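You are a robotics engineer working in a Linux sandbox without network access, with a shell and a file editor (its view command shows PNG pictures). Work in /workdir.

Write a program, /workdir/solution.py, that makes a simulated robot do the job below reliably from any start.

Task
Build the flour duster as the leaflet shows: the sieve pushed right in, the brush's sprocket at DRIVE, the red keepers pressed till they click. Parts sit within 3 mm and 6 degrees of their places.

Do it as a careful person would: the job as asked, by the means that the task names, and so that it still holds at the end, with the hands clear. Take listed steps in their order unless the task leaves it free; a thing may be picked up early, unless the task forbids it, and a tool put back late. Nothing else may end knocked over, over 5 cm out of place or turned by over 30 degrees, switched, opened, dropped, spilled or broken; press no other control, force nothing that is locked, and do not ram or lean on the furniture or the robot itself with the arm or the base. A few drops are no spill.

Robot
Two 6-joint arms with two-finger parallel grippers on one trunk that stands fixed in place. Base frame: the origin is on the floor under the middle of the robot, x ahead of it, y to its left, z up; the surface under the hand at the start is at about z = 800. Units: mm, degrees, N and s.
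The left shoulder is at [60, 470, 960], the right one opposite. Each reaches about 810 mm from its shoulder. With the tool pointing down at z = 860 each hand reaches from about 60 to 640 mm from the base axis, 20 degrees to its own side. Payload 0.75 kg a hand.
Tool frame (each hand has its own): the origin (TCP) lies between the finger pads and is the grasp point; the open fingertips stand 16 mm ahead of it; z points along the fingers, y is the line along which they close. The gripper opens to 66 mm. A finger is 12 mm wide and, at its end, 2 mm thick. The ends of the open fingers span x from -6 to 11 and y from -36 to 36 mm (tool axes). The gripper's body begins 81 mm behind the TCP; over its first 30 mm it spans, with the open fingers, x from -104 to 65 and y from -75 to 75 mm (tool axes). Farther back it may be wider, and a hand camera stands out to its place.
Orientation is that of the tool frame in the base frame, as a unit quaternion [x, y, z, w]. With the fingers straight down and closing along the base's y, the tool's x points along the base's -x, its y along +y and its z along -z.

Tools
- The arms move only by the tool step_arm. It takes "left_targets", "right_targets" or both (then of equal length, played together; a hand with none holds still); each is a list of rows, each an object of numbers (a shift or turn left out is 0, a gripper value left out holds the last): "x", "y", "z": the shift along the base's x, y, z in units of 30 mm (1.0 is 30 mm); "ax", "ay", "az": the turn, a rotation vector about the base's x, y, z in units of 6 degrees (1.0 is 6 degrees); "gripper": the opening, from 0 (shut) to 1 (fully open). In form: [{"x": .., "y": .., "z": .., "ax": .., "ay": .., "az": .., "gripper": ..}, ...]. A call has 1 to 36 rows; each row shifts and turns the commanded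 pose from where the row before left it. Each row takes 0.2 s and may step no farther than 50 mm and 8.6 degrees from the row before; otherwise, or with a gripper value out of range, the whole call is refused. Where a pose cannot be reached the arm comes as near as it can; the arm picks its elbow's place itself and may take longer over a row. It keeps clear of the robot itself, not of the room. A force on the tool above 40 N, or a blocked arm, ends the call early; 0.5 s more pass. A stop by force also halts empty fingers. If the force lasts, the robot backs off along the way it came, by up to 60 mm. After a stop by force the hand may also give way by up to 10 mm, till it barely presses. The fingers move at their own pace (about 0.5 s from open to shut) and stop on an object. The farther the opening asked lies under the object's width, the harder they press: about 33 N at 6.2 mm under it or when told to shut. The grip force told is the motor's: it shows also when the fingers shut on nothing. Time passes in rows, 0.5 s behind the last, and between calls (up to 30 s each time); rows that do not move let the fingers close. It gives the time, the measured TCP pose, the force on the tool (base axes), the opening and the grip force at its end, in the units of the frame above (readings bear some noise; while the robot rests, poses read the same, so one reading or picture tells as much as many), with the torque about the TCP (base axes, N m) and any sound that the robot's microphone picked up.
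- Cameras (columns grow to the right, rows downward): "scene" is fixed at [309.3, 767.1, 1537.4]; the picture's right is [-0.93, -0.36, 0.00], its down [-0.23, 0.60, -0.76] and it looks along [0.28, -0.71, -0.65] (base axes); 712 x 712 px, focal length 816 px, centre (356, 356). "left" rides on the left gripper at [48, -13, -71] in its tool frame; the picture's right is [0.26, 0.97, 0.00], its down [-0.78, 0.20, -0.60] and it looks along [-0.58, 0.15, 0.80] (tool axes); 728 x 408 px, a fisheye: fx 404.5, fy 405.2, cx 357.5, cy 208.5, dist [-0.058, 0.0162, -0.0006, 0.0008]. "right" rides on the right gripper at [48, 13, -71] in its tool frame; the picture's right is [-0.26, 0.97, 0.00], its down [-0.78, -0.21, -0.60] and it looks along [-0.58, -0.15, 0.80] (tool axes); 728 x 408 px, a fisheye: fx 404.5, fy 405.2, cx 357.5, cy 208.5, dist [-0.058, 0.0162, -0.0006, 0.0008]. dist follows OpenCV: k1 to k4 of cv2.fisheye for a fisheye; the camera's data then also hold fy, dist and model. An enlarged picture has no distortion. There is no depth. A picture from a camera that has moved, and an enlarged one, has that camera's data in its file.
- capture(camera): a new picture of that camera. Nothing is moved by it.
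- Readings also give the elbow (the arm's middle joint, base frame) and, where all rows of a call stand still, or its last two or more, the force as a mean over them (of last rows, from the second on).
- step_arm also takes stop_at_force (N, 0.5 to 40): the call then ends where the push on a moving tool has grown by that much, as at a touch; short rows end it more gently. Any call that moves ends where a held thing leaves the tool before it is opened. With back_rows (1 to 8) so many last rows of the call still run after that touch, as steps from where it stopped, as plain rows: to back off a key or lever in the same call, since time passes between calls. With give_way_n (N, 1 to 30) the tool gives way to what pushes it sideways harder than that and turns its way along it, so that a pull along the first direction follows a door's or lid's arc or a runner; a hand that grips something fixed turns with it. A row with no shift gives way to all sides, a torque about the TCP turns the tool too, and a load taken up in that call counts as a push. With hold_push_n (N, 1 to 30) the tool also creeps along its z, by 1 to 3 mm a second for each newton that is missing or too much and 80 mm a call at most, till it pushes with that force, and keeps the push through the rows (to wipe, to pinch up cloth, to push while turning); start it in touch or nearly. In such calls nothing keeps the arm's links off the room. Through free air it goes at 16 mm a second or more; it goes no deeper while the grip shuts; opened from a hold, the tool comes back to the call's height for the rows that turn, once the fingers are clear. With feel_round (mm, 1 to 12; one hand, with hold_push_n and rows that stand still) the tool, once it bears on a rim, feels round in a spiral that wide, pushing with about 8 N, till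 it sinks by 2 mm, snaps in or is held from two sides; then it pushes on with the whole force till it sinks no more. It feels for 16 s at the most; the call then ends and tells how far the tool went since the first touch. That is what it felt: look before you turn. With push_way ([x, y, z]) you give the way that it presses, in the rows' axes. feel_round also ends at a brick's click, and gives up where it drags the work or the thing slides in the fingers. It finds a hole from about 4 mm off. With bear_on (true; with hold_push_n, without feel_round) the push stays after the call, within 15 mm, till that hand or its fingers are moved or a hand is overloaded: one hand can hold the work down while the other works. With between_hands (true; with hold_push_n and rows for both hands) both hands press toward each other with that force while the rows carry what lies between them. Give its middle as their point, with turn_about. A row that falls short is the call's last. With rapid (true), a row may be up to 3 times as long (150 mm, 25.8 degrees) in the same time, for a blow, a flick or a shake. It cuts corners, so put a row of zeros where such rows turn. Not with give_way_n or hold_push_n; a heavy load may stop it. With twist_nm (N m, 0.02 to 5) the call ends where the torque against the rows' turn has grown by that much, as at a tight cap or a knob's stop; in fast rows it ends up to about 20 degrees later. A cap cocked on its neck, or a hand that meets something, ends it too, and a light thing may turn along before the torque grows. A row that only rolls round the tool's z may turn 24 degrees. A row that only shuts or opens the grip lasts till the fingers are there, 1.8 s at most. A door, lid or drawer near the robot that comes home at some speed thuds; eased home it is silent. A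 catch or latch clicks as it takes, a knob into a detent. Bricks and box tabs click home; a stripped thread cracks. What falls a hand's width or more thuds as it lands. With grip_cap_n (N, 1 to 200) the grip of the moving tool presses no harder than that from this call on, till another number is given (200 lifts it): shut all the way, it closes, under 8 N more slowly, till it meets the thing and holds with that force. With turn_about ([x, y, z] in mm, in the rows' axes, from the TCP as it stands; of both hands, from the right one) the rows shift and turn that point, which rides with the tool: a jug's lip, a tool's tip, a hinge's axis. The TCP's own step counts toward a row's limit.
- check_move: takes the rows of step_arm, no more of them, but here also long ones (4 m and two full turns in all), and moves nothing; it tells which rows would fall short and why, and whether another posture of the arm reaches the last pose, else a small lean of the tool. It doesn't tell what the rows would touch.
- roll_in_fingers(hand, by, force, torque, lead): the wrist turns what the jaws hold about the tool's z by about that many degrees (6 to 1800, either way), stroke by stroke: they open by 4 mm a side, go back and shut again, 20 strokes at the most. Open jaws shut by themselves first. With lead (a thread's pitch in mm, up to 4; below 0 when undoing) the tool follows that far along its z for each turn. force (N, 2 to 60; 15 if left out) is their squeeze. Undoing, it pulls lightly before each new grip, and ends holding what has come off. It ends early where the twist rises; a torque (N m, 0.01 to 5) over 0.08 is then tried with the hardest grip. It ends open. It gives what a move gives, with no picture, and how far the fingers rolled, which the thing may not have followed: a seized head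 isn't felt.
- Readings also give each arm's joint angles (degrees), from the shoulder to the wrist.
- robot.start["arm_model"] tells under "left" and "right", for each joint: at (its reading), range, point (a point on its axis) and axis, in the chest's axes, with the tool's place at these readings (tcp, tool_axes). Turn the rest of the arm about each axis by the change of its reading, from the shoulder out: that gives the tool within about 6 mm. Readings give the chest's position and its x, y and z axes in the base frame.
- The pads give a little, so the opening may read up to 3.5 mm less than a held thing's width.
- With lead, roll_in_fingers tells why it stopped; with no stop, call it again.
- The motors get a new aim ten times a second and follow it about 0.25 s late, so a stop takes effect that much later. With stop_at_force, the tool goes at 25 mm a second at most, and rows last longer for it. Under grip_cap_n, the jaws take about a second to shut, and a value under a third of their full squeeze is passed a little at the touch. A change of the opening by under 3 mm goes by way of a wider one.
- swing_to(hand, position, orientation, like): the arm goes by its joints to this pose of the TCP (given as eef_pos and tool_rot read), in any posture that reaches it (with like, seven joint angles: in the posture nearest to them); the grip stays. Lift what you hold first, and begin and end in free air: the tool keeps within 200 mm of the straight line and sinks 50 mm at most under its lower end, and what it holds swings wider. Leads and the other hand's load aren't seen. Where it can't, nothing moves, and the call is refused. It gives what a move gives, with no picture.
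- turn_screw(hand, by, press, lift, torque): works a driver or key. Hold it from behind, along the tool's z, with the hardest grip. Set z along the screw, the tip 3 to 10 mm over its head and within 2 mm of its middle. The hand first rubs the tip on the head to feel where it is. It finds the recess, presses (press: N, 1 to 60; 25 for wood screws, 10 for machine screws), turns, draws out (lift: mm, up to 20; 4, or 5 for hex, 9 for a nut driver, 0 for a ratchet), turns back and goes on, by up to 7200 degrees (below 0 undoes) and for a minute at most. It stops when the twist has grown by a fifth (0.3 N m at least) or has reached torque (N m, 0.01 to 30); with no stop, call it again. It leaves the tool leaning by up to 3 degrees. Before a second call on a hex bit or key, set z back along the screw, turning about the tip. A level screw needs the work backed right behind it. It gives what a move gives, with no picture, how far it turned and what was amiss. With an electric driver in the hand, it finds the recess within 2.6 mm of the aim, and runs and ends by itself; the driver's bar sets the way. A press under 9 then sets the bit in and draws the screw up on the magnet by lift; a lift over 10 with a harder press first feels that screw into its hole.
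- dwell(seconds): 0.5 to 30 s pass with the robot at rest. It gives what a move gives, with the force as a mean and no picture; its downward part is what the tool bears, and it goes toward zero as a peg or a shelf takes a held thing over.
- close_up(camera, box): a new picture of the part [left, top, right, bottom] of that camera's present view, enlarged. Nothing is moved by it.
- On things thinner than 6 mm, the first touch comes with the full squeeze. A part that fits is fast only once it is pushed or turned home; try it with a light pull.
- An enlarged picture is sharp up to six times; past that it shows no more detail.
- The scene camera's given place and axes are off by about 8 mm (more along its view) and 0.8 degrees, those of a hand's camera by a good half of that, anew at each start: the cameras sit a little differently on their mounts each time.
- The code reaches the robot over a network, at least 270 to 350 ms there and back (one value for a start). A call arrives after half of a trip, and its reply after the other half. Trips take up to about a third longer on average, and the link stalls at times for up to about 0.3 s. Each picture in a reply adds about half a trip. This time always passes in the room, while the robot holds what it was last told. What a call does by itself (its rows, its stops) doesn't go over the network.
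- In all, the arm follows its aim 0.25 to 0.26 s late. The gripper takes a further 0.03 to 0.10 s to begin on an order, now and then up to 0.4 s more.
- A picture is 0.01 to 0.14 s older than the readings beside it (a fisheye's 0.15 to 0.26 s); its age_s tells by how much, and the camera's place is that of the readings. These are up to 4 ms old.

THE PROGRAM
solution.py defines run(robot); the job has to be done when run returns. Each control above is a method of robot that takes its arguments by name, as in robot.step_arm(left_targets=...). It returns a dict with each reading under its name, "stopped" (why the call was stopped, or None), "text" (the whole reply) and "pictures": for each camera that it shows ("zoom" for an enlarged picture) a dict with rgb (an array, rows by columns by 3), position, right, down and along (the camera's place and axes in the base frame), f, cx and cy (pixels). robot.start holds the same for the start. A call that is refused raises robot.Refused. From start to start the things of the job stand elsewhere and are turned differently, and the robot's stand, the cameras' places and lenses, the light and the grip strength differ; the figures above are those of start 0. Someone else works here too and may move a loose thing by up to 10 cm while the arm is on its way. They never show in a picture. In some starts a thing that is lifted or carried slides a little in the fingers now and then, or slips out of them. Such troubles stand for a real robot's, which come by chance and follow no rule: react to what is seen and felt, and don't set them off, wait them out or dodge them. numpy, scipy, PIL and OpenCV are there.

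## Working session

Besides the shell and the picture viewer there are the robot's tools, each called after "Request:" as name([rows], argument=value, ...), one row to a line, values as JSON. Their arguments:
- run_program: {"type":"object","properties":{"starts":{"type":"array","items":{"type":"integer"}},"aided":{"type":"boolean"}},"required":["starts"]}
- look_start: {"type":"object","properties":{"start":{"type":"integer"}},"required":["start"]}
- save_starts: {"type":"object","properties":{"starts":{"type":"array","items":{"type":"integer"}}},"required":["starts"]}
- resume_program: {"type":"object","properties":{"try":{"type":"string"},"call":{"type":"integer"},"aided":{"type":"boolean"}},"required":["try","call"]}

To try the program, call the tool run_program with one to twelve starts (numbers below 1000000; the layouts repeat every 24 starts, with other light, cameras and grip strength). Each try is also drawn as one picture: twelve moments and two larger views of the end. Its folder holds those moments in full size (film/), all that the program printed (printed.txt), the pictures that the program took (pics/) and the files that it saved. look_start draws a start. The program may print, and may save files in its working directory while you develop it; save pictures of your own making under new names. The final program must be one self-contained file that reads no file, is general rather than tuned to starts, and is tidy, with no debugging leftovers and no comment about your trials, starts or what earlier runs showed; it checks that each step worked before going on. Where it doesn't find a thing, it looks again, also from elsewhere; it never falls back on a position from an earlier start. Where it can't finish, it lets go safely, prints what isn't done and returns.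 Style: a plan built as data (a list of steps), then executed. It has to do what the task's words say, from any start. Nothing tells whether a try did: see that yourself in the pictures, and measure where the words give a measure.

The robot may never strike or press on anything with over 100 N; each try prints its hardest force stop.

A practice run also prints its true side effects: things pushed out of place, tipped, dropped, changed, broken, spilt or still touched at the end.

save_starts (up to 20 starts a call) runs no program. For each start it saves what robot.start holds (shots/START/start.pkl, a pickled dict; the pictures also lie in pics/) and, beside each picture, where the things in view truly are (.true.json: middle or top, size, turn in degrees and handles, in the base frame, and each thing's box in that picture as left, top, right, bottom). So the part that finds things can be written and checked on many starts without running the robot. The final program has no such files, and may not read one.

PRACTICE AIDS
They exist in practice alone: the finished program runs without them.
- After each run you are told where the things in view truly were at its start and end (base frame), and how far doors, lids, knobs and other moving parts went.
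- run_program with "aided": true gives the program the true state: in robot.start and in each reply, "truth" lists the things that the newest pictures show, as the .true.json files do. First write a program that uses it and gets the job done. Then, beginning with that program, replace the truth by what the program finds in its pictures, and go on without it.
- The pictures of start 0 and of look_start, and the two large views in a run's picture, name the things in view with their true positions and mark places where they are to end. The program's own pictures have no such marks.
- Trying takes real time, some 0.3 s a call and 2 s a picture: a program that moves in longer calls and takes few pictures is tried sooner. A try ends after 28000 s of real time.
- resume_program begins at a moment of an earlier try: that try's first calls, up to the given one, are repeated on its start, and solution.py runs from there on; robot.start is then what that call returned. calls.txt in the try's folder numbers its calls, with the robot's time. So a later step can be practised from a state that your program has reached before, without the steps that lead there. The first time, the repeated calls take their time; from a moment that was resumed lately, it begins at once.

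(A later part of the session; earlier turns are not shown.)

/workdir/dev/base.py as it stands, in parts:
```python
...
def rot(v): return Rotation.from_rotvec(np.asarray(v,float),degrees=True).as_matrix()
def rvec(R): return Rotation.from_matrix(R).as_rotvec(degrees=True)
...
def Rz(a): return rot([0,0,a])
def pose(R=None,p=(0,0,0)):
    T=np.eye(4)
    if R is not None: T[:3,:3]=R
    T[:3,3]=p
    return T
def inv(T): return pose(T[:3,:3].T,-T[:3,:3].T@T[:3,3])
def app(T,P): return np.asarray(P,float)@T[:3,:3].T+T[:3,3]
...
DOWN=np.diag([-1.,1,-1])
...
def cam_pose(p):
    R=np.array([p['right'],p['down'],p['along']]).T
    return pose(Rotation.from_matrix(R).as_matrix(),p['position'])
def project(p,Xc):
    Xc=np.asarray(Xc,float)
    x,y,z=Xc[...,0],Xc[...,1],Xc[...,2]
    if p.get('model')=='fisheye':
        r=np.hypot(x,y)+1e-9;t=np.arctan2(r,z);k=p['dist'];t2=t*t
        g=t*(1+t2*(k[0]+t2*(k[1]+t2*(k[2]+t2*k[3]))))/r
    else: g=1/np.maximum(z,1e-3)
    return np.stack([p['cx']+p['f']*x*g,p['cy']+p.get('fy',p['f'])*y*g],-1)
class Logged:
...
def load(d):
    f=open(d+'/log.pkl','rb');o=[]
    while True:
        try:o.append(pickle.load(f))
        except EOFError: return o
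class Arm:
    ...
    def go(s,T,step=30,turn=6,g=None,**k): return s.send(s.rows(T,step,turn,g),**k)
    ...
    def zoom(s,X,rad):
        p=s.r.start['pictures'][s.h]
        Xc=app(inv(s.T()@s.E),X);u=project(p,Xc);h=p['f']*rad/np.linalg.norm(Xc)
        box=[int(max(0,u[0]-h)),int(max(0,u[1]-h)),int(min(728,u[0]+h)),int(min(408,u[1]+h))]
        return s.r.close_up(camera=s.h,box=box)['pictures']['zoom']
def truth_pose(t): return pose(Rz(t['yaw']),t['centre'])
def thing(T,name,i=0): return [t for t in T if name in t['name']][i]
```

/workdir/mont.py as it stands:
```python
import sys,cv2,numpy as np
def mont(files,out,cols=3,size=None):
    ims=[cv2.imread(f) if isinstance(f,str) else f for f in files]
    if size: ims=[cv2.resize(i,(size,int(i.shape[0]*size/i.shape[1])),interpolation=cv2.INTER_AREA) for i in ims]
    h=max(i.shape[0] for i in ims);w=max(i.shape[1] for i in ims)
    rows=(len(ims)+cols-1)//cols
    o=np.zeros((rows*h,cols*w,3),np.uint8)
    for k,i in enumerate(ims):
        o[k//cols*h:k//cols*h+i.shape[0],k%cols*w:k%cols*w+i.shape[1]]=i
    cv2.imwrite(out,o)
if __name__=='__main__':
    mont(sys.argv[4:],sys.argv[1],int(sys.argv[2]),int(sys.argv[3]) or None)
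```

View /workdir/v/a.png

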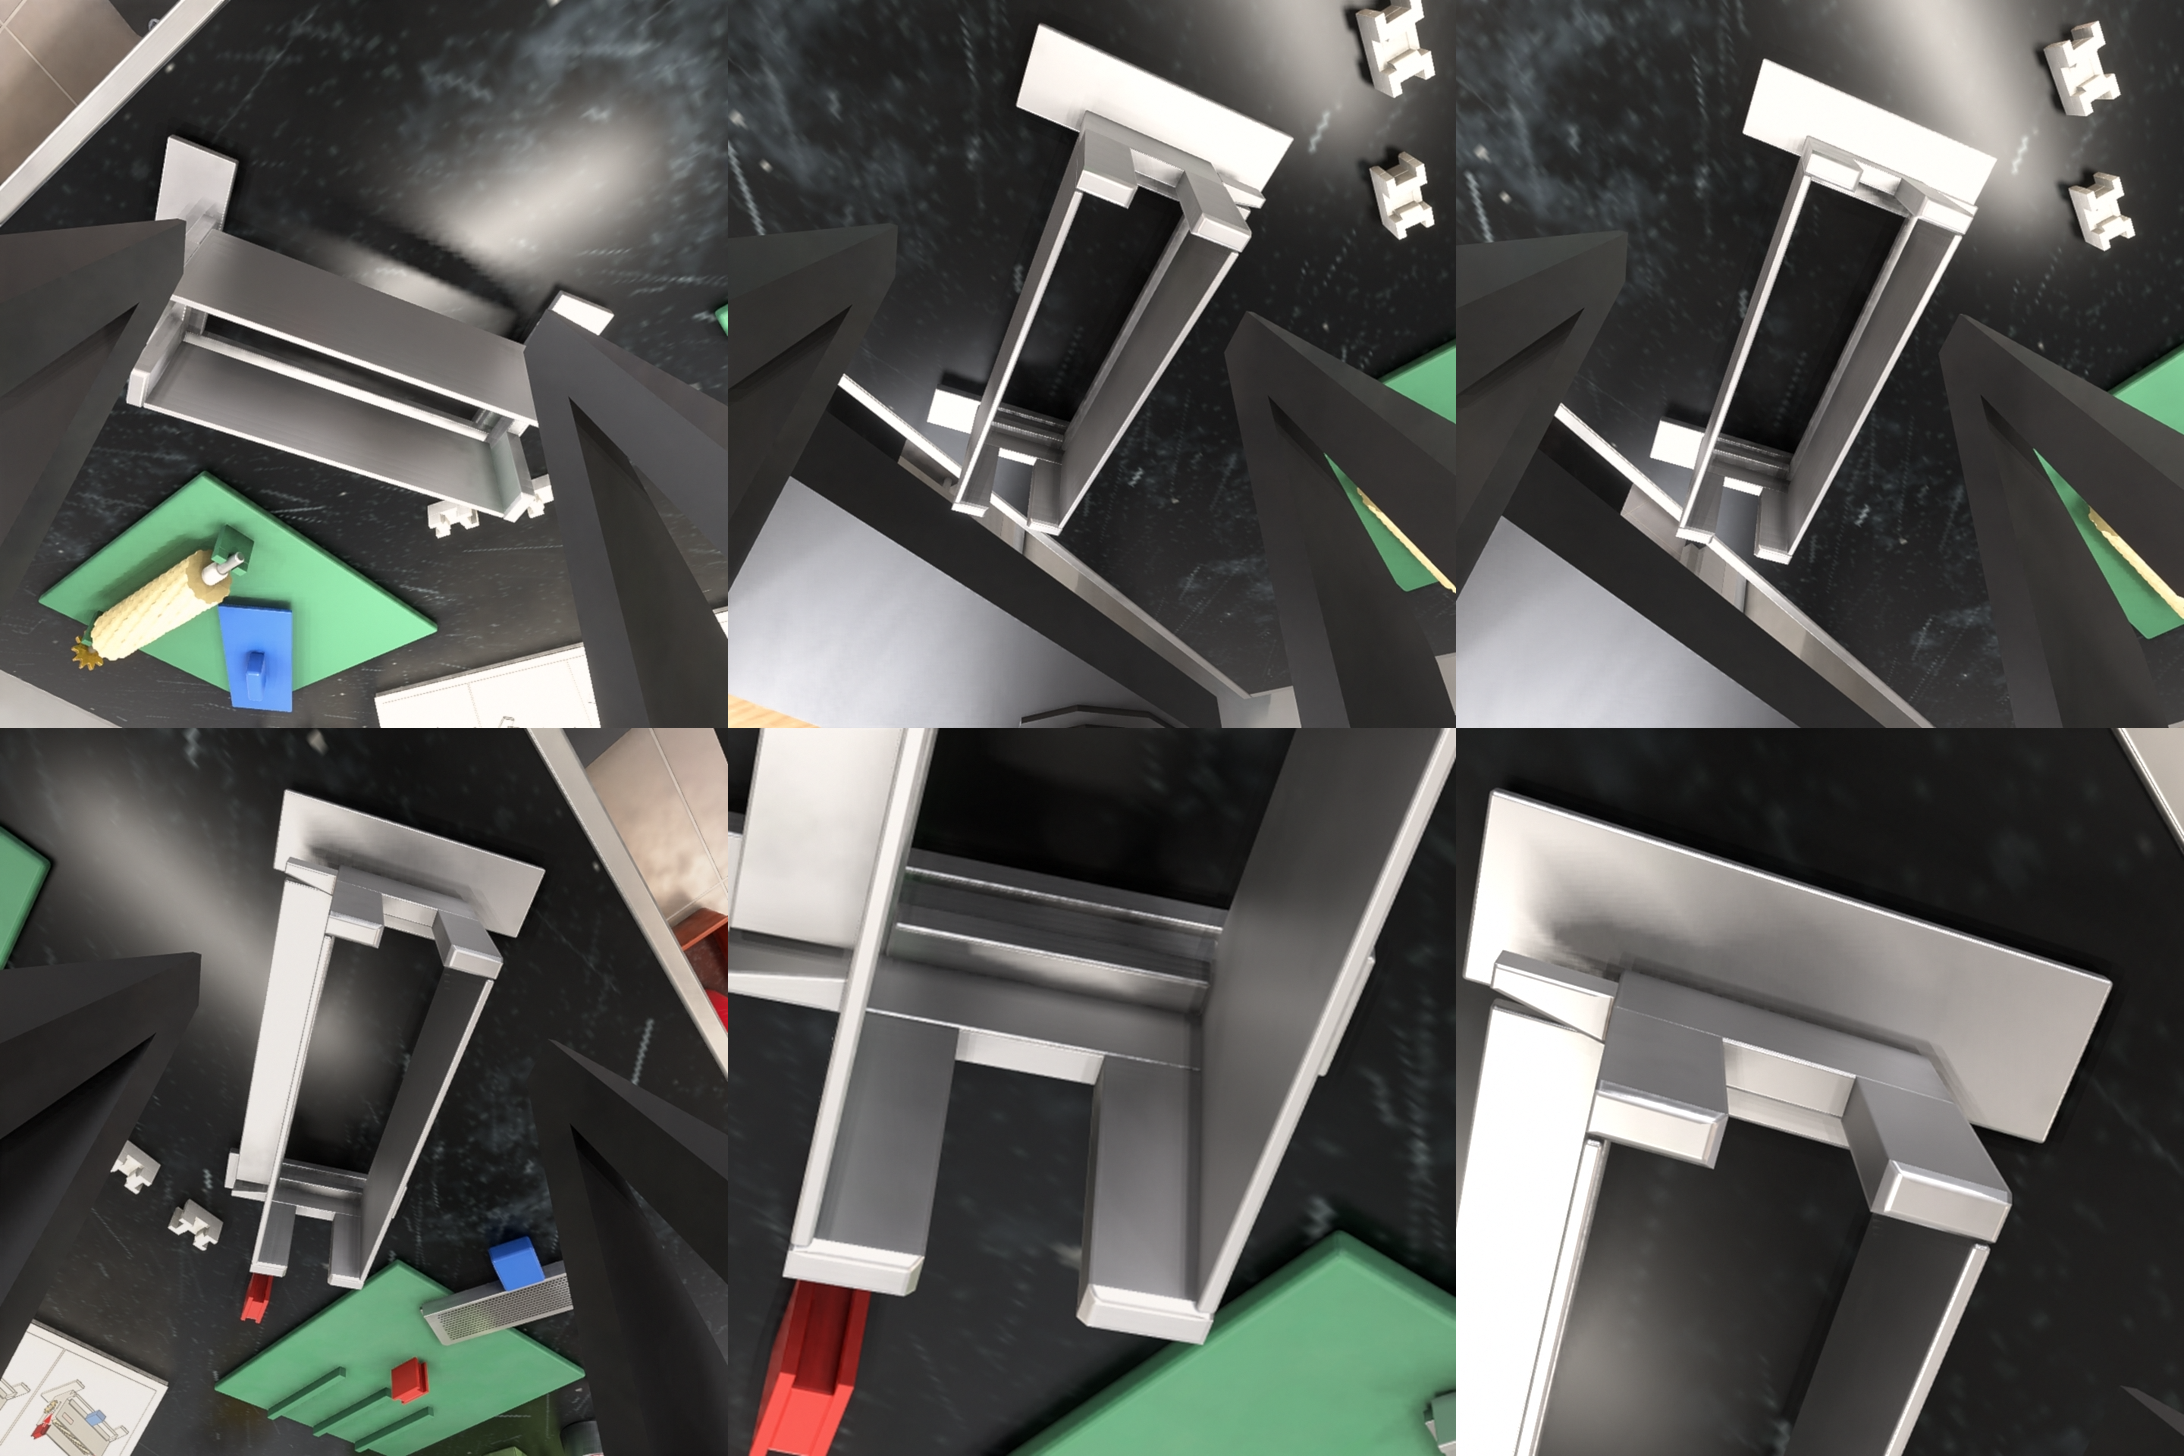

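```bash
cd /workdir/dev; cat > cad.py <<'E'
from base import *
from scipy.spatial import ConvexHull
import itertools
def box(x0,x1,y0,y1,z0,z1): return np.array(list(itertools.product((x0,x1),(y0,y1),(z0,z1))),float)
def rect(x0,x1,y0,y1,z): return np.array(list(itertools.product((x0,x1),(y0,y1),(z,))),float)
def mir(ps,axes):
    for a in axes:
        m=np.ones(3);m[a]=-1
        ps=ps+[p*m for p in ps]
    return ps
class Shape:
    def __init__(s,pieces,step=2.0,skip=()):
        s.pieces=pieces;s.V=np.vstack(pieces);planes=[];edges=[];o=0
        for k,p in enumerate(pieces):
            eq=ConvexHull(p).equations;u=[]
            for e in eq:
                if not any(np.allclose(e,f,atol=1e-5) for f in u):u.append(e)
            u=np.array(u);planes.append(u)
            on=np.abs(p@u[:,:3].T+u[:,3])<1e-4
            for i,j in itertools.combinations(range(len(p)),2):
                f=np.flatnonzero(on[i]&on[j])
                if len(f)>=2 and k not in skip and u[f[0],:3]@u[f[1],:3]<0.97: edges.append((o+i,o+j))
            o+=len(p)
        m=max(map(len,planes))
        s.planes=np.array([np.vstack([u]+[u[:1]]*(m-len(u))) for u in planes])
        I,J,t,E=[],[],[],[]
        for k,(i,j) in enumerate(edges):
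            n=int(np.linalg.norm(s.V[i]-s.V[j])/step)
            if n>20: n=int(20+(n-20)/2.5)
            I+=[i]*n;J+=[j]*n;t+=list((np.arange(n)+.5)/max(n,1));E+=[k]*n
        I,J,t,E=map(np.array,(I,J,t,E))
        P=s.V[I]*(1-t[:,None])+s.V[J]*t[:,None];D=s.V[J]-s.V[I];D/=np.linalg.norm(D,axis=1)[:,None]
        a=np.cross(D,[.31,.53,.79]);a/=np.linalg.norm(a,axis=1)[:,None];b=np.cross(D,a)
        fr=np.mean([s.inside(P+.1*(a*np.cos(w)+b*np.sin(w))) for w in np.arange(36)*np.pi/18],0)
        k=(np.abs(fr-.5)>.04)&(fr<.9)
        s.I,s.J,s.t,s.P,s.D,s.E=I[k],J[k],t[k],P[k],D[k],E[k]
    def inside(s,P): return ((np.einsum('kmj,nj->nkm',s.planes[...,:3],P)+s.planes[...,3]).max(2)<1e-6).any(1)
    def hidden(s,P,eye,shrink=.05):
        a=np.tensordot(P,s.planes[...,:3],(1,2))+s.planes[...,3]+shrink
        b=(s.planes[...,:3]@eye+s.planes[...,3]+shrink)-a
        t=-a/np.where(np.abs(b)<1e-9,1e-9,b)
        lo=np.where(b<0,t,0).max(2);hi=np.where(b>0,t,1).min(2)
        return (np.maximum(lo,0)<np.minimum(hi,1)).any(1)
    def pts(s,pieces):
        V=np.vstack(pieces);return V[s.I]*(1-s.t[:,None])+V[s.J]*s.t[:,None]
def prep(p):
    if 'img' not in p: p['img']=cv2.GaussianBlur(np.sqrt(p['rgb'].astype(np.float32)+10)*16,(0,0),0.8)
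    return p['img']
def search(p,u,n,rng,K=3):
    img=prep(p);st=max(1,rng/12);m=int(np.ceil(rng/st))+2;d=np.arange(-m,m+1)*st
    t=np.stack([-n[:,1],n[:,0]],1);prof=0
    for o in (-2,0,2):
        g=(u[:,None]+n[:,None]*d[None,:,None]+o*t[:,None]).astype(np.float32)-.5
        prof=prof+cv2.remap(img,g[...,0],g[...,1],cv2.INTER_LINEAR,borderMode=cv2.BORDER_REPLICATE)/3
    g=np.linalg.norm(prof[:,2:]-prof[:,:-2],axis=2)/2/1.73
    l,c,r=g[:,:-2],g[:,1:-1],g[:,2:]
    pk=np.where((c>l)&(c>=r),c,0);off=d[2:-2]+st*.5*(l-r)/np.minimum(l-2*c+r,-1e-6)
    idx=np.argsort(-pk,1)[:,:K];rows=np.arange(len(u))[:,None]
    return off[rows,idx],pk[rows,idx]
def vis(sh,p,T,P=None,occ=()):
    P=sh.P if P is None else P
    Xc=app(T,P);u=project(p,Xc);h,w=p['rgb'].shape[:2]
    k=(Xc[:,2]>10)&(u[:,0]>3)&(u[:,0]<w-3)&(u[:,1]>3)&(u[:,1]<h-3)
    k[k]=~sh.hidden(P[k],inv(T)[:3,3])
    for s2,T2 in occ: k[k]=~s2.hidden(app(inv(T2),Xc[k]),inv(T2)[:3,3],-.3)
    if 'mask' in p: k[k]=~p['mask'][u[k,1].astype(int),u[k,0].astype(int)]
    k=np.flatnonzero(k)
    t=project(p,app(T,P[k]+.1*sh.D[k]))-u[k];t/=np.linalg.norm(t,axis=1)[:,None]+1e-12
    return k,u[k],np.stack([-t[:,1],t[:,0]],1)
def nudge(T,x): return T@pose(rot(x[3:]),x[:3])
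def fit(sh,p,T,rngs=(30,20,12,8,5,3,3),occ=()):
    for rng in rngs:
        k,u,n=vis(sh,p,T,occ=occ)
        if len(k)<10: return T,0
        off,pk=search(p,u,n,rng);ok=pk>np.maximum(1.5,.3*pk[:,:1])
        P=sh.P[k];J=np.stack([((project(p,app(nudge(T,e*.01),P))-u)*n).sum(1)/.01 for e in np.eye(6)],1)
        x=np.zeros(6)
        for sg in (rng/2,rng/3,rng/4,rng/5,rng/5):
            r=np.where(ok,off-(J@x)[:,None],1e3);i=np.abs(r).argmin(1);ar=np.arange(len(i));r=r[ar,i]
            w=np.minimum(pk[ar,i]/10,1)/(1+(r/sg)**2)**2
            x=x+np.linalg.solve((J.T*w)@J+np.eye(6)*sg**2/100,(J.T*w)@r)
        T=nudge(T,x)
    return T,np.mean(np.abs(r)<1.5)
def draw(sh,p,T,im=None,col=(0,0,255),P=None,occ=(),sc=1):
    if im is None: im=cv2.resize(p['rgb'][:,:,::-1],None,fx=sc,fy=sc,interpolation=cv2.INTER_CUBIC).copy()
    k,u,n=vis(sh,p,T,P,occ)
    for a in u: cv2.circle(im,tuple(np.round((a*sc-.5)*8).astype(int)),8,col,-1,cv2.LINE_AA,3)
    return im
def fit_shape(build,par,free,views,rngs=(8,6,4,4,3,3),step=2.0,skip=(),prior=3):
    # views: list of [picture, T]; par: dict
    for rng in rngs:
        sh=Shape(build(**par),step,skip)
        dP=[(sh.pts(build(**{**par,f:par[f]+.01}))-sh.P)/.01 for f in free]
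        N=len(free)+6*len(views);data=[]
        for v,(p,T) in enumerate(views):
            k,u,n=vis(sh,p,T);off,pk=search(p,u,n,rng);ok=pk>np.maximum(1.5,.3*pk[:,:1]);P=sh.P[k]
            J=np.zeros((len(k),N))
            for i,e in enumerate(np.eye(6)): J[:,len(free)+6*v+i]=((project(p,app(nudge(T,e*.01),P))-u)*n).sum(1)/.01
            for i,d in enumerate(dP): J[:,i]=((project(p,app(T,P+.01*d[k]))-u)*n).sum(1)/.01
            data.append((J,off,pk,ok))
        J,off,pk,ok=[np.vstack(a) for a in zip(*data)];x=np.zeros(N)
        for sg in (rng/2,rng/3,rng/3,rng/4,rng/4):
            r=np.where(ok,off-(J@x)[:,None],1e3);i=np.abs(r).argmin(1);ar=np.arange(len(i));r=r[ar,i]
            w=np.minimum(pk[ar,i]/10,1)/(1+(r/sg)**2)**2
            H=(J.T*w)@J+np.eye(N)*sg**2/prior**2
            x=x+np.linalg.solve(H,(J.T*w)@r)
        for i,f in enumerate(free): par[f]=round(float(par[f]+x[i]),2)
        for v in range(len(views)): views[v][1]=nudge(views[v][1],x[len(free)+6*v:][:6])
    print('inliers',np.mean(np.abs(r)<1.5),'med',np.median(np.abs(r)))
    return par
def pic(path):
    import json
    p=json.load(open(path[:-4]+'.json'));p={k:np.array(v) if isinstance(v,list) else v for k,v in p.items()}
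    p['rgb']=cv2.imread(path)[:,:,::-1].copy();return p
def pnp(p,X,u):
    K=np.array([[p['f'],0,p['cx']],[0,p['f'],p['cy']],[0,0,1]])
    ok,r,t=cv2.solvePnP(np.array(X,float),np.array(u,float),K,None,flags=cv2.SOLVEPNP_SQPNP)
    r,t=cv2.solvePnPRefineLM(np.array(X,float),np.array(u,float),K,None,r,t)
    return pose(cv2.Rodrigues(r)[0],t.ravel())
def back(p,T,u,axis,val):
    d=inv(T)[:3,:3]@np.array([(u[0]-p['cx'])/p['f'],(u[1]-p['cy'])/p['f'],1]);e=inv(T)[:3,3]
    return e+d*(val-e[axis])/d[axis]
E
cat > t1.py <<'E'
from cad import *
p=pic('../runs/004_start4/pics/001_zoom.png')
T=inv(cam_pose(p))@pose(Rz(-104),[655,-67,800])
from scipy.optimize import least_squares
X=np.array([[-120,60,6],[-120,-60,6],[120,-60,6]]);u=np.array([[108,497],[362,606],[668,318]])
x=least_squares(lambda x:np.r_[(project(p,app(nudge(T,x),X))-u).ravel(),x[3:]*10,x[:3]/10],np.zeros(6)).x;print(x);T=nudge(T,x)
for n,u,a,v in [('foot in',(160,452),2,6),('foot in',(411,559),2,6),('wall base',(214,492),2,6),('wall base',(331,541),2,6),('post',(181,322),2,88),('post',(317,375),2,88),('post',(275,362),2,88),('post',(222,336),2,88),('post',(480,73),2,88),('post',(616,118),2,88)]:
    print(n,back(p,T,u,a,v))
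for n,u in [('seam',(201,425)),('seam',(326,477)),('slot',(236,440)),('slot',(286,460)),('horn',(329,484)),('horn',(331,511)),('horn',(377,533)),('horn',(376,507))]:print(n,back(p,T,u,0,-98))
for n,u in [('wall top',(326,368)),('wall bot',(341,476)),('wall bot',(603,249)),('lab',(359,361)),('lab',(365,395)),('lab',(492,251)),('lab',(537,215)),('lab',(540,237)),('lab',(595,167))]:print(n,back(p,T,u,1,-30))
for n,u in [('shelf',(383,511)),('shelf',(386,521)),('shelf',(650,264))]:print(n,back(p,T,u,1,-55))
E
python3 t1.py
```

```text
[101.43  59.99 -71.15   0.34   0.6    0.21]
foot in [-81.81  65.83   6.  ]
foot in [-83.39 -62.82   6.  ]
wall base [-91.2   30.44   6.  ]
wall base [-91.34 -28.95   6.  ]
post [-91.72  37.78  88.  ]
post [-91.32 -28.39  88.  ]
post [-93.23  -9.55  88.  ]
post [-90.54  18.39  88.  ]
post [125.7   43.67  88.  ]
post [127.19 -25.65  88.  ]
seam [-98.    27.6   45.55]
seam [-98.   -34.32  45.06]
slot [-98.    10.08  45.18]
slot [-98.   -14.75  45.4 ]
horn [-98.   -35.56  42.09]
horn [-98.   -35.52  28.56]
horn [-98.   -57.87  26.99]
horn [-98.   -58.22  40.17]
wall top [-87.46 -30.    89.61]
wall bot [-83.13 -30.    34.11]
wall bot [109.48 -30.    33.01]
lab [-66.53 -30.    80.24]
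lab [-64.16 -30.    62.28]
lab [ 26.34 -30.    79.14]
lab [ 59.56 -30.    78.16]
lab [ 61.38 -30.    66.25]
lab [103.87 -30.    77.63]
shelf [-89.55 -55.    31.21]
shelf [-88.03 -55.    25.16]
shelf [108.17 -55.    35.16]
```

```bash
cd /workdir/dev; cat > t1.py <<'E'
from cad import *
p=pic('../runs/004_start4/pics/001_zoom.png');print({k:v for k,v in p.items() if k!='rgb'})
T=inv(cam_pose(p))@pose(Rz(-104),[655,-67,800])
for u in [[108,497],[362,606],[668,318],(160,452),(411,559),(214,492),(331,541)]: print(u,back(p,T,u,2,6))
for u in [(181,322),(317,375),(275,362),(222,336),(480,73),(616,118)]: print(u,back(p,T,u,2,88))
p=pic('../runs/004_start0/pics/001_zoom.png');print({k:v for k,v in p.items() if k!='rgb'})
T=inv(cam_pose(p))@pose(Rz(129),[600,-22,800])
for u in [[316,700],[632,622],[602,567],(291,638),(141,300),(161,348),(376,635),(537,601)]: print(u,back(p,T,u,2,6))
for u in [(374,476),(543,438),(219,158),(368,132)]: print(u,back(p,T,u,2,88))
E
python3 t1.py
```

```text
{'position': array([ 200.1,  918.9, 1628.8]), 'right': array([-0.95, -0.31,  0.  ]), 'down': array([-0.21,  0.65, -0.72]), 'along': array([ 0.22, -0.69, -0.69]), 'f': 3501.9, 'cx': 696.7, 'cy': 818.8, 'age_s': 0.092}
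[108, 497] [-80.67  61.73   6.  ]
[362, 606] [-81.55 -57.22   6.  ]
[668, 318] [129.15 -55.66   6.  ]
(160, 452) [-48.37  62.41   6.  ]
(411, 559) [-50.06 -56.69   6.  ]
(214, 492) [-57.01  29.67   6.  ]
(331, 541) [-57.24 -25.32   6.  ]
(181, 322) [-63.47  29.86  88.  ]
(317, 375) [-63.26 -30.91  88.  ]
(275, 362) [-64.95 -13.6   88.  ]
(222, 336) [-62.45  12.04  88.  ]
(480, 73) [132.45  34.02  88.  ]
(616, 118) [133.52 -29.47  88.  ]
{'position': array([ 309.3,  767.1, 1537.4]), 'right': array([-0.93, -0.36,  0.  ]), 'down': array([-0.23,  0.6 , -0.76]), 'along': array([ 0.28, -0.71, -0.65]), 'f': 2889.5, 'cx': 322.3, 'cy': 396.7, 'age_s': 0.019}
[316, 700] [129.49 -58.09   6.  ]
[632, 622] [127.6  61.5   6. ]
[602, 567] [97.79 62.02  6.  ]
(291, 638) [ 97.79 -57.29   6.  ]
(141, 300) [-106.13  -57.49    6.  ]
(161, 348) [-73.83 -57.95   6.  ]
(376, 635) [105.66 -27.97   6.  ]
(537, 601) [107.1   32.96   6.  ]
(374, 476) [111.36 -31.64  88.  ]
(543, 438) [110.64  29.58  88.  ]
(219, 158) [-80.9  -29.78  88.  ]
(368, 132) [-79.76  30.38  88.  ]
```

```bash
cd /workdir/dev; cat > parts.py <<'E'
from cad import *
def trough(fx0=88,fx1=120,fy=60,fz0=1,fz1=6,wx0=91,wx1=99,wy=30,sz=40,sy=12,pz=88,pc=2,pcz=3,pcy=2,ty=27,tz=85,bz=18,bz2=30,shy=55,shz0=15,shz1=19,shx=89,hy=53,hx=95,hz0=18,hz1=31,rx=85,rz0=15,rz1=19,rz2=26,rz3=30,shy1=27):
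    post=np.vstack([rect(wx0,wx1,sy,wy,sz),rect(wx0,wx1,sy,wy,pz-pcz),rect(wx0+pc,wx1-pc,sy+pcy,wy,pz)])
    horn=np.array([[x,y,z] for z in (hz0,hz1) for x,y in ((wx0,-wy),(wx1,-wy),(wx1,-hy),(hx,-hy))])
    ps=mir([post],[0,1])+mir([box(fx0,fx1,-fy,fy,fz0,fz1),box(wx0,wx1,-wy,wy,fz1,sz),horn,box(rx,wx0,-ty,ty,rz0,rz1),box(rx,wx0,-ty,ty,rz2,rz3)],[0])
    return ps+[box(-wx0,wx0,ty,wy,bz,tz),box(-wx0,wx0,-wy,-ty,bz2,tz),box(-shx,shx,-shy,-shy1,shz0,shz1)]
def defaults(f):
    import inspect
    return {k:v.default for k,v in inspect.signature(f).parameters.items()}
E
cat > t2.py <<'E'
from parts import *
sys_=__import__('sys');sys_.path.insert(0,'..')
from mont import mont
import glob
sh=Shape(trough());print(len(sh.P))
views=[]
def coarse(sh,p,T):
    # shift by chamfer correlation
    img=prep(p);g=np.sqrt(cv2.Sobel(img,cv2.CV_32F,1,0)**2+cv2.Sobel(img,cv2.CV_32F,0,1)**2).mean(2)
    g=cv2.GaussianBlur(np.minimum(g,80),(0,0),3);g-=cv2.GaussianBlur(g,(0,0),12)
    k,u,n=vis(sh,p,T);m=np.zeros_like(g);m[u[:,1].astype(int),u[:,0].astype(int)]=1
    c=cv2.matchTemplate(cv2.copyMakeBorder(g,150,150,150,150,0),m,cv2.TM_CCORR);y,x=np.unravel_index(c.argmax(),c.shape)
    d=np.array([x-150,y-150]);T=T.copy();z=np.mean(app(T,sh.P[k])[:,2]);T[:2,3]+=d*z/p['f'];return T
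for s,c,y in [(0,[600,-22,800],129),(4,[655,-67,800],-104),(5,[523,-130,800],9),(2,[531,21,800],-136)]:
    p=pic(f'../runs/004_start{s}/pics/001_zoom.png');T=inv(cam_pose(p))@pose(Rz(y),c);views.append([p,T])
for f in sorted(glob.glob('../runs/006_start10/pics/*zoom.png')):
    p=pic(f);views.append([p,inv(cam_pose(p))@pose(Rz(33),[403,59,800])])
for i,v in enumerate(views):
    if i>=8: v[1]=views[7][1].copy();continue
    v[1],q=fit(sh,v[0],coarse(sh,*v),(30,30,20,20,12,8,5));print(q,(cam_pose(v[0])@v[1])[:3,3],rvec((cam_pose(v[0])@v[1])[:3,:3]))
par=defaults(trough)
free=[k for k in par if k not in('fx1','pz','shy1')]
par=fit_shape(trough,par,free,views,(12,10,8,8,6,6,5,4,4,3,3));print(par)
sh=Shape(trough(**par))
pickle.dump(views,open('tviews.pkl','wb'))
mont([draw(sh,*views[i]) for i in (0,1,2,5,8,9)],'../v/a.png',3)
E
python3 t2.py
```

```text
2388
0.558599695585997 [593.   -19.52 795.28] [  0.92  -0.   128.76]
0.5690703735881842 [ 650.14 -109.76  798.14] [  -0.73   -0.6  -104.15]
0.7039764359351989 [ 485.4  -141.83  808.68] [-1.61  0.26  7.55]
0.5012510425354462 [503.9    3.87 785.62] [  -1.41    0.17 -135.88]
0.4474929044465468 [404.04  56.78 801.99] [-1.06 -1.04 27.98]
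0.560126582278481 [402.11  68.55 799.86] [ 1.08 -1.97 29.41]
0.5524816924328723 [402.27  67.93 801.37] [ 1.68 -2.26 29.5 ]
0.5862632869991823 [411.65  57.84 804.71] [ 1.15 -1.28 29.86]Traceback (most recent call last):
  File "/workdir/dev/t2.py", line 23, in <module>
    par=fit_shape(trough,par,free,views,(12,10,8,8,6,6,5,4,4,3,3));print(par)
  File "/workdir/dev/cad.py", line 92, in fit_shape
    sh=Shape(build(**par),step,skip)
  File "/workdir/dev/cad.py", line 15, in __init__
    eq=ConvexHull(p).equations;u=[]
       ~~~~~~~~~~^^^
  File "scipy/spatial/_qhull.pyx", line 2492, in scipy.spatial._qhull.ConvexHull.__init__
  File "scipy/spatial/_qhull.pyx", line 356, in scipy.spatial._qhull._Qhull.__init__
scipy.spatial._qhull.QhullError: QH6154 Qhull precision error: Initial simplex is flat (facet 1 is coplanar with the interior point)

While executing:  | qhull i Qt
Options selected for Qhull 2020.2.r 2020/08/31:
  run-id 1832867876  incidence  Qtriangulate  _pre-merge  _zero-centrum
  _max-width 1.8e+02  Error-roundoff 1.3e-13  _one-merge 8.9e-13
  _near-inside 4.4e-12  Visible-distance 2.5e-13  U-max-coplanar 2.5e-13
  Width-outside 5.1e-13  _wide-facet 1.5e-12  _maxoutside 1e-12

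precision problems (corrected unless 'Q0' or an error)
      2 degenerate hyperplanes recomputed with gaussian elimination
      2 nearly singular or axis-parallel hyperplanes
      2 zero divisors during back substitute
      3 zero divisors during gaussian elimination

The input to qhull appears to be less than 3 dimensional, or a
computation has overflowed.

Qhull could not construct a clearly convex simplex from points:
- p1(v4):   -91   -52    23
- p2(v3):   -91   -27    23
- p4(v2):    91   -52    23
- p0(v1):   -91   -52    23

The center point is coplanar with a facet, or a vertex is coplanar
with a neighboring facet.  The maximum round off error for
computing distances is 1.3e-13.  The center point, facets and distances
to the center point are as follows:

center point   -45.57   -46.09    22.88

facet p2 p4 p0 distance=    0
facet p1 p4 p0 distance= -6.4
facet p1 p2 p0 distance=  -46
facet p1 p2 p4 distance=    0

These points either have a maximum or minimum x-coordinate, or
they maximize the determinant for k coordinates.  Trial points
are first selected from points that maximize a coordinate.

The min and max coordinates for each dimension are:
  0:    -91.14     91.14  difference= 182.3
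  1:    -52.45  -2.225e-308  difference= 52.45
  2:     22.88     22.88  difference=    0

If the input should be full dimensional, you have several options that
may determine an initial simplex:
  - use 'QJ'  to joggle the input and make it full dimensional
  - use 'QbB' to scale the points to the unit cube
  - use 'QR0' to randomly rotate the input for different maximum points
  - use 'Qs'  to search all points for the initial simplex
  - use 'En'  to specify a maximum roundoff error less than 1.3e-13.
  - trace execution with 'T3' to see the determinant for each point.

If the input is lower dimensional:
  - use 'QJ' to joggle the input and make it full dimensional
  - use 'Qbk:0Bk:0' to delete coordinate k from the input.  You should
    pick the coordinate with the least range.  The hull will have the
    correct topology.
  - determine the flat containing the points, rotate the points
    into a coordinate plane, and delete the other coordinates.
  - add one or more points to make the input full dimensional.
```

View /workdir/v/a.png

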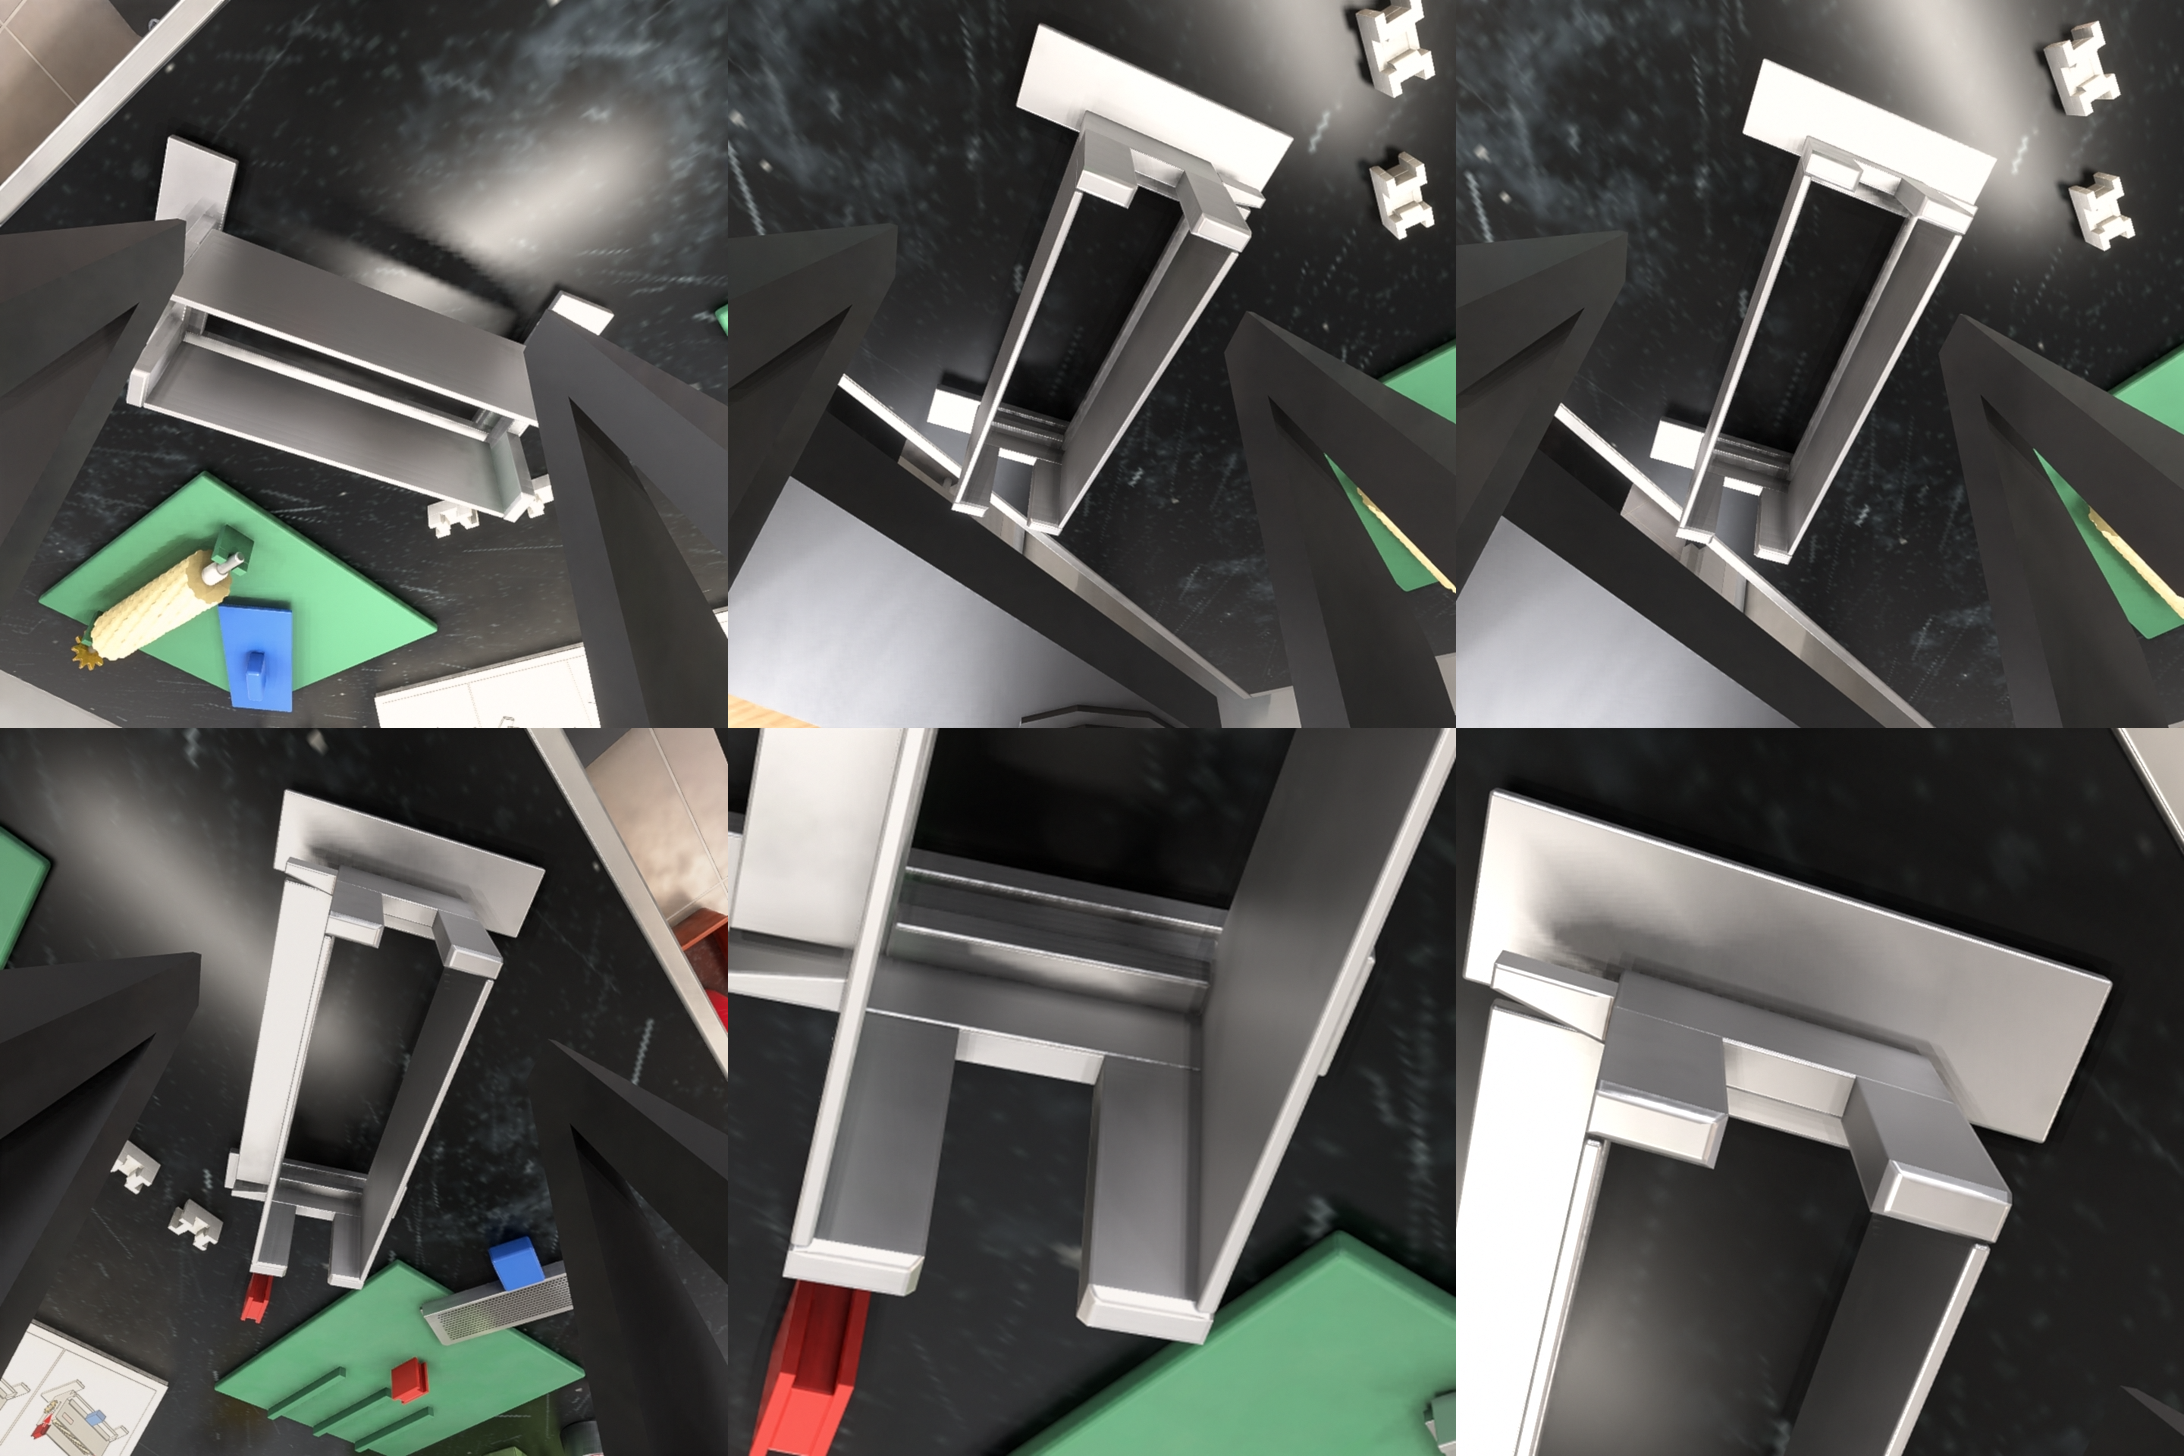

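```bash
cd /workdir/dev; sed -i 's/sz=40,/sz=43,/; s/bz2=30,shy=55,shz0=15,shz1=19/bz2=32,shy=53,shz0=19,shz1=24/; s/hz0=18,hz1=31,rx=85,rz0=15,rz1=19,rz2=26,rz3=30/hz0=22,hz1=35,rx=85,rz0=19,rz1=24,rz2=30,rz3=33/' parts.py; sed -i "s/('fx1','pz','shy1')/('fx1','pz','shy1','rz0','rz2')/" t2.py; sed -i "s/for i in (0,1,2,5,8,9)\],'..\/v\/a.png',3)/for i in (0,1,8,9)],'..\/v\/a.png',2)/" t2.py;  python3 t2.py 2>&1 | tail -3
```

```text
    into a coordinate plane, and delete the other coordinates.
  - add one or more points to make the input full dimensional.
```

```bash
cd /workdir/dev; sed -i "s/for k in par if k not in(.*/for k in par if k not in('fx1','pz','shy1','rz0','rz2','shz0','fz0','pcz','rz1','rz3','rx')]/" t2.py;  python3 t2.py 2>&1 | tail -3
```

```text
0.601312551271534 [411.51  57.76 804.63] [ 1.26 -1.25 29.76]
inliers 0.7709878953533776 med 0.3979205966126177
{'fx0': 87.9, 'fx1': 120, 'fy': 60.06, 'fz0': 1, 'fz1': 6.05, 'wx0': 90.05, 'wx1': 97.97, 'wy': 31.01, 'sz': 38.18, 'sy': 11.95, 'pz': 88, 'pc': 1.84, 'pcz': 3, 'pcy': 2.0, 'ty': 28.05, 'tz': 84.17, 'bz': 18.91, 'bz2': 33.46, 'shy': 52.76, 'shz0': 19, 'shz1': 23.36, 'shx': 88.67, 'hy': 52.15, 'hx': 94.01, 'hz0': 20.54, 'hz1': 32.5, 'rx': 85, 'rz0': 19, 'rz1': 24, 'rz2': 30, 'rz3': 33, 'shy1': 27}
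```

View /workdir/v/a.png

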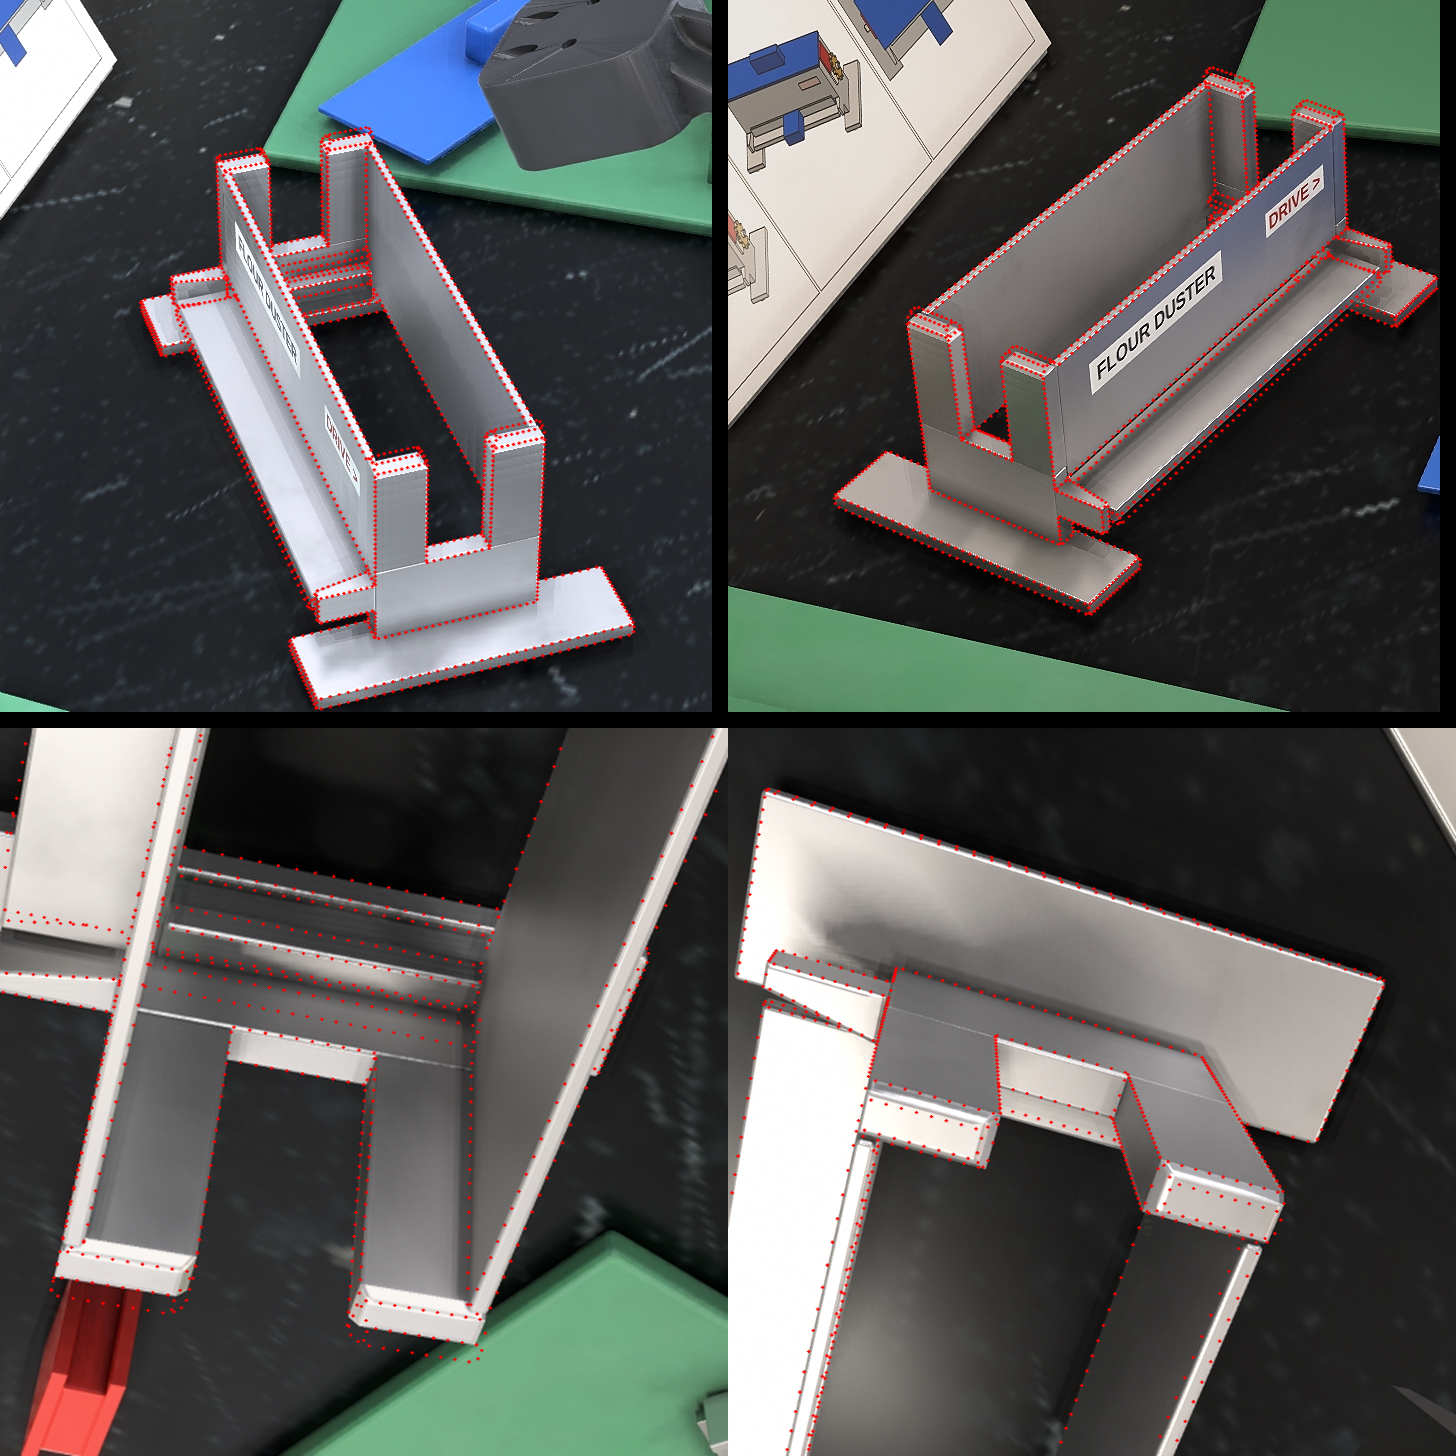

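```bash
cat > /workdir/solution.py <<'E'
import sys; sys.path.insert(0,'/workdir/dev')
from base import *
def run(robot):
    robot=Logged(robot)
    L,R=Arm(robot,'left'),Arm(robot,'right')
    R.go(pose(Rz(0)@DOWN,[250,-300,1100]))
    W=truth_pose(thing(robot.start['truth'],'trough'))@pose(None,[0,0,-44])
    G=W@pose(DOWN,[0,29,68])
    def st(n):
        r=robot.dwell(seconds=1);t=thing(r['truth'],'trough');print(n,r['left_eef_pos'],r['left_mean force'],r['left_torque'],r['left_width'],r['left_grasp_force'],t['centre'],t['yaw'],t['tilt'])
    up=lambda T,z:pose(None,[0,0,z])@T
    L.go(up(G,80),g=0.5);st('above')
    L.go(G,step=10);st('at')
    robot.capture(camera='left')
    L.go(G,g=0);st('shut')
    robot.capture(camera='left')
    L.go(up(G,40),step=5);robot.capture(camera='scene');st('lift')
    robot.capture(camera='left')
    G2=pose(Rz(-50)@G[:3,:3],G[:3,3]+[30,50,0])
    L.go(up(G2,40),step=10,turn=4);robot.capture(camera='scene');st('moved')
    robot.close_up(camera='scene',box=[300,200,660,560])
    L.go(G2,step=5);st('down')
    L.go(G2,g=0.5)
    L.go(up(G2,100));robot.capture(camera='scene');st('off')
    for g in (1,.5,.25,0):
        L.go(up(G2,160),g=g);robot.dwell(seconds=1);robot.capture(camera='left');robot.close_up(camera='left',box=[180,0,540,300])
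E
```

```text
(no output)
```

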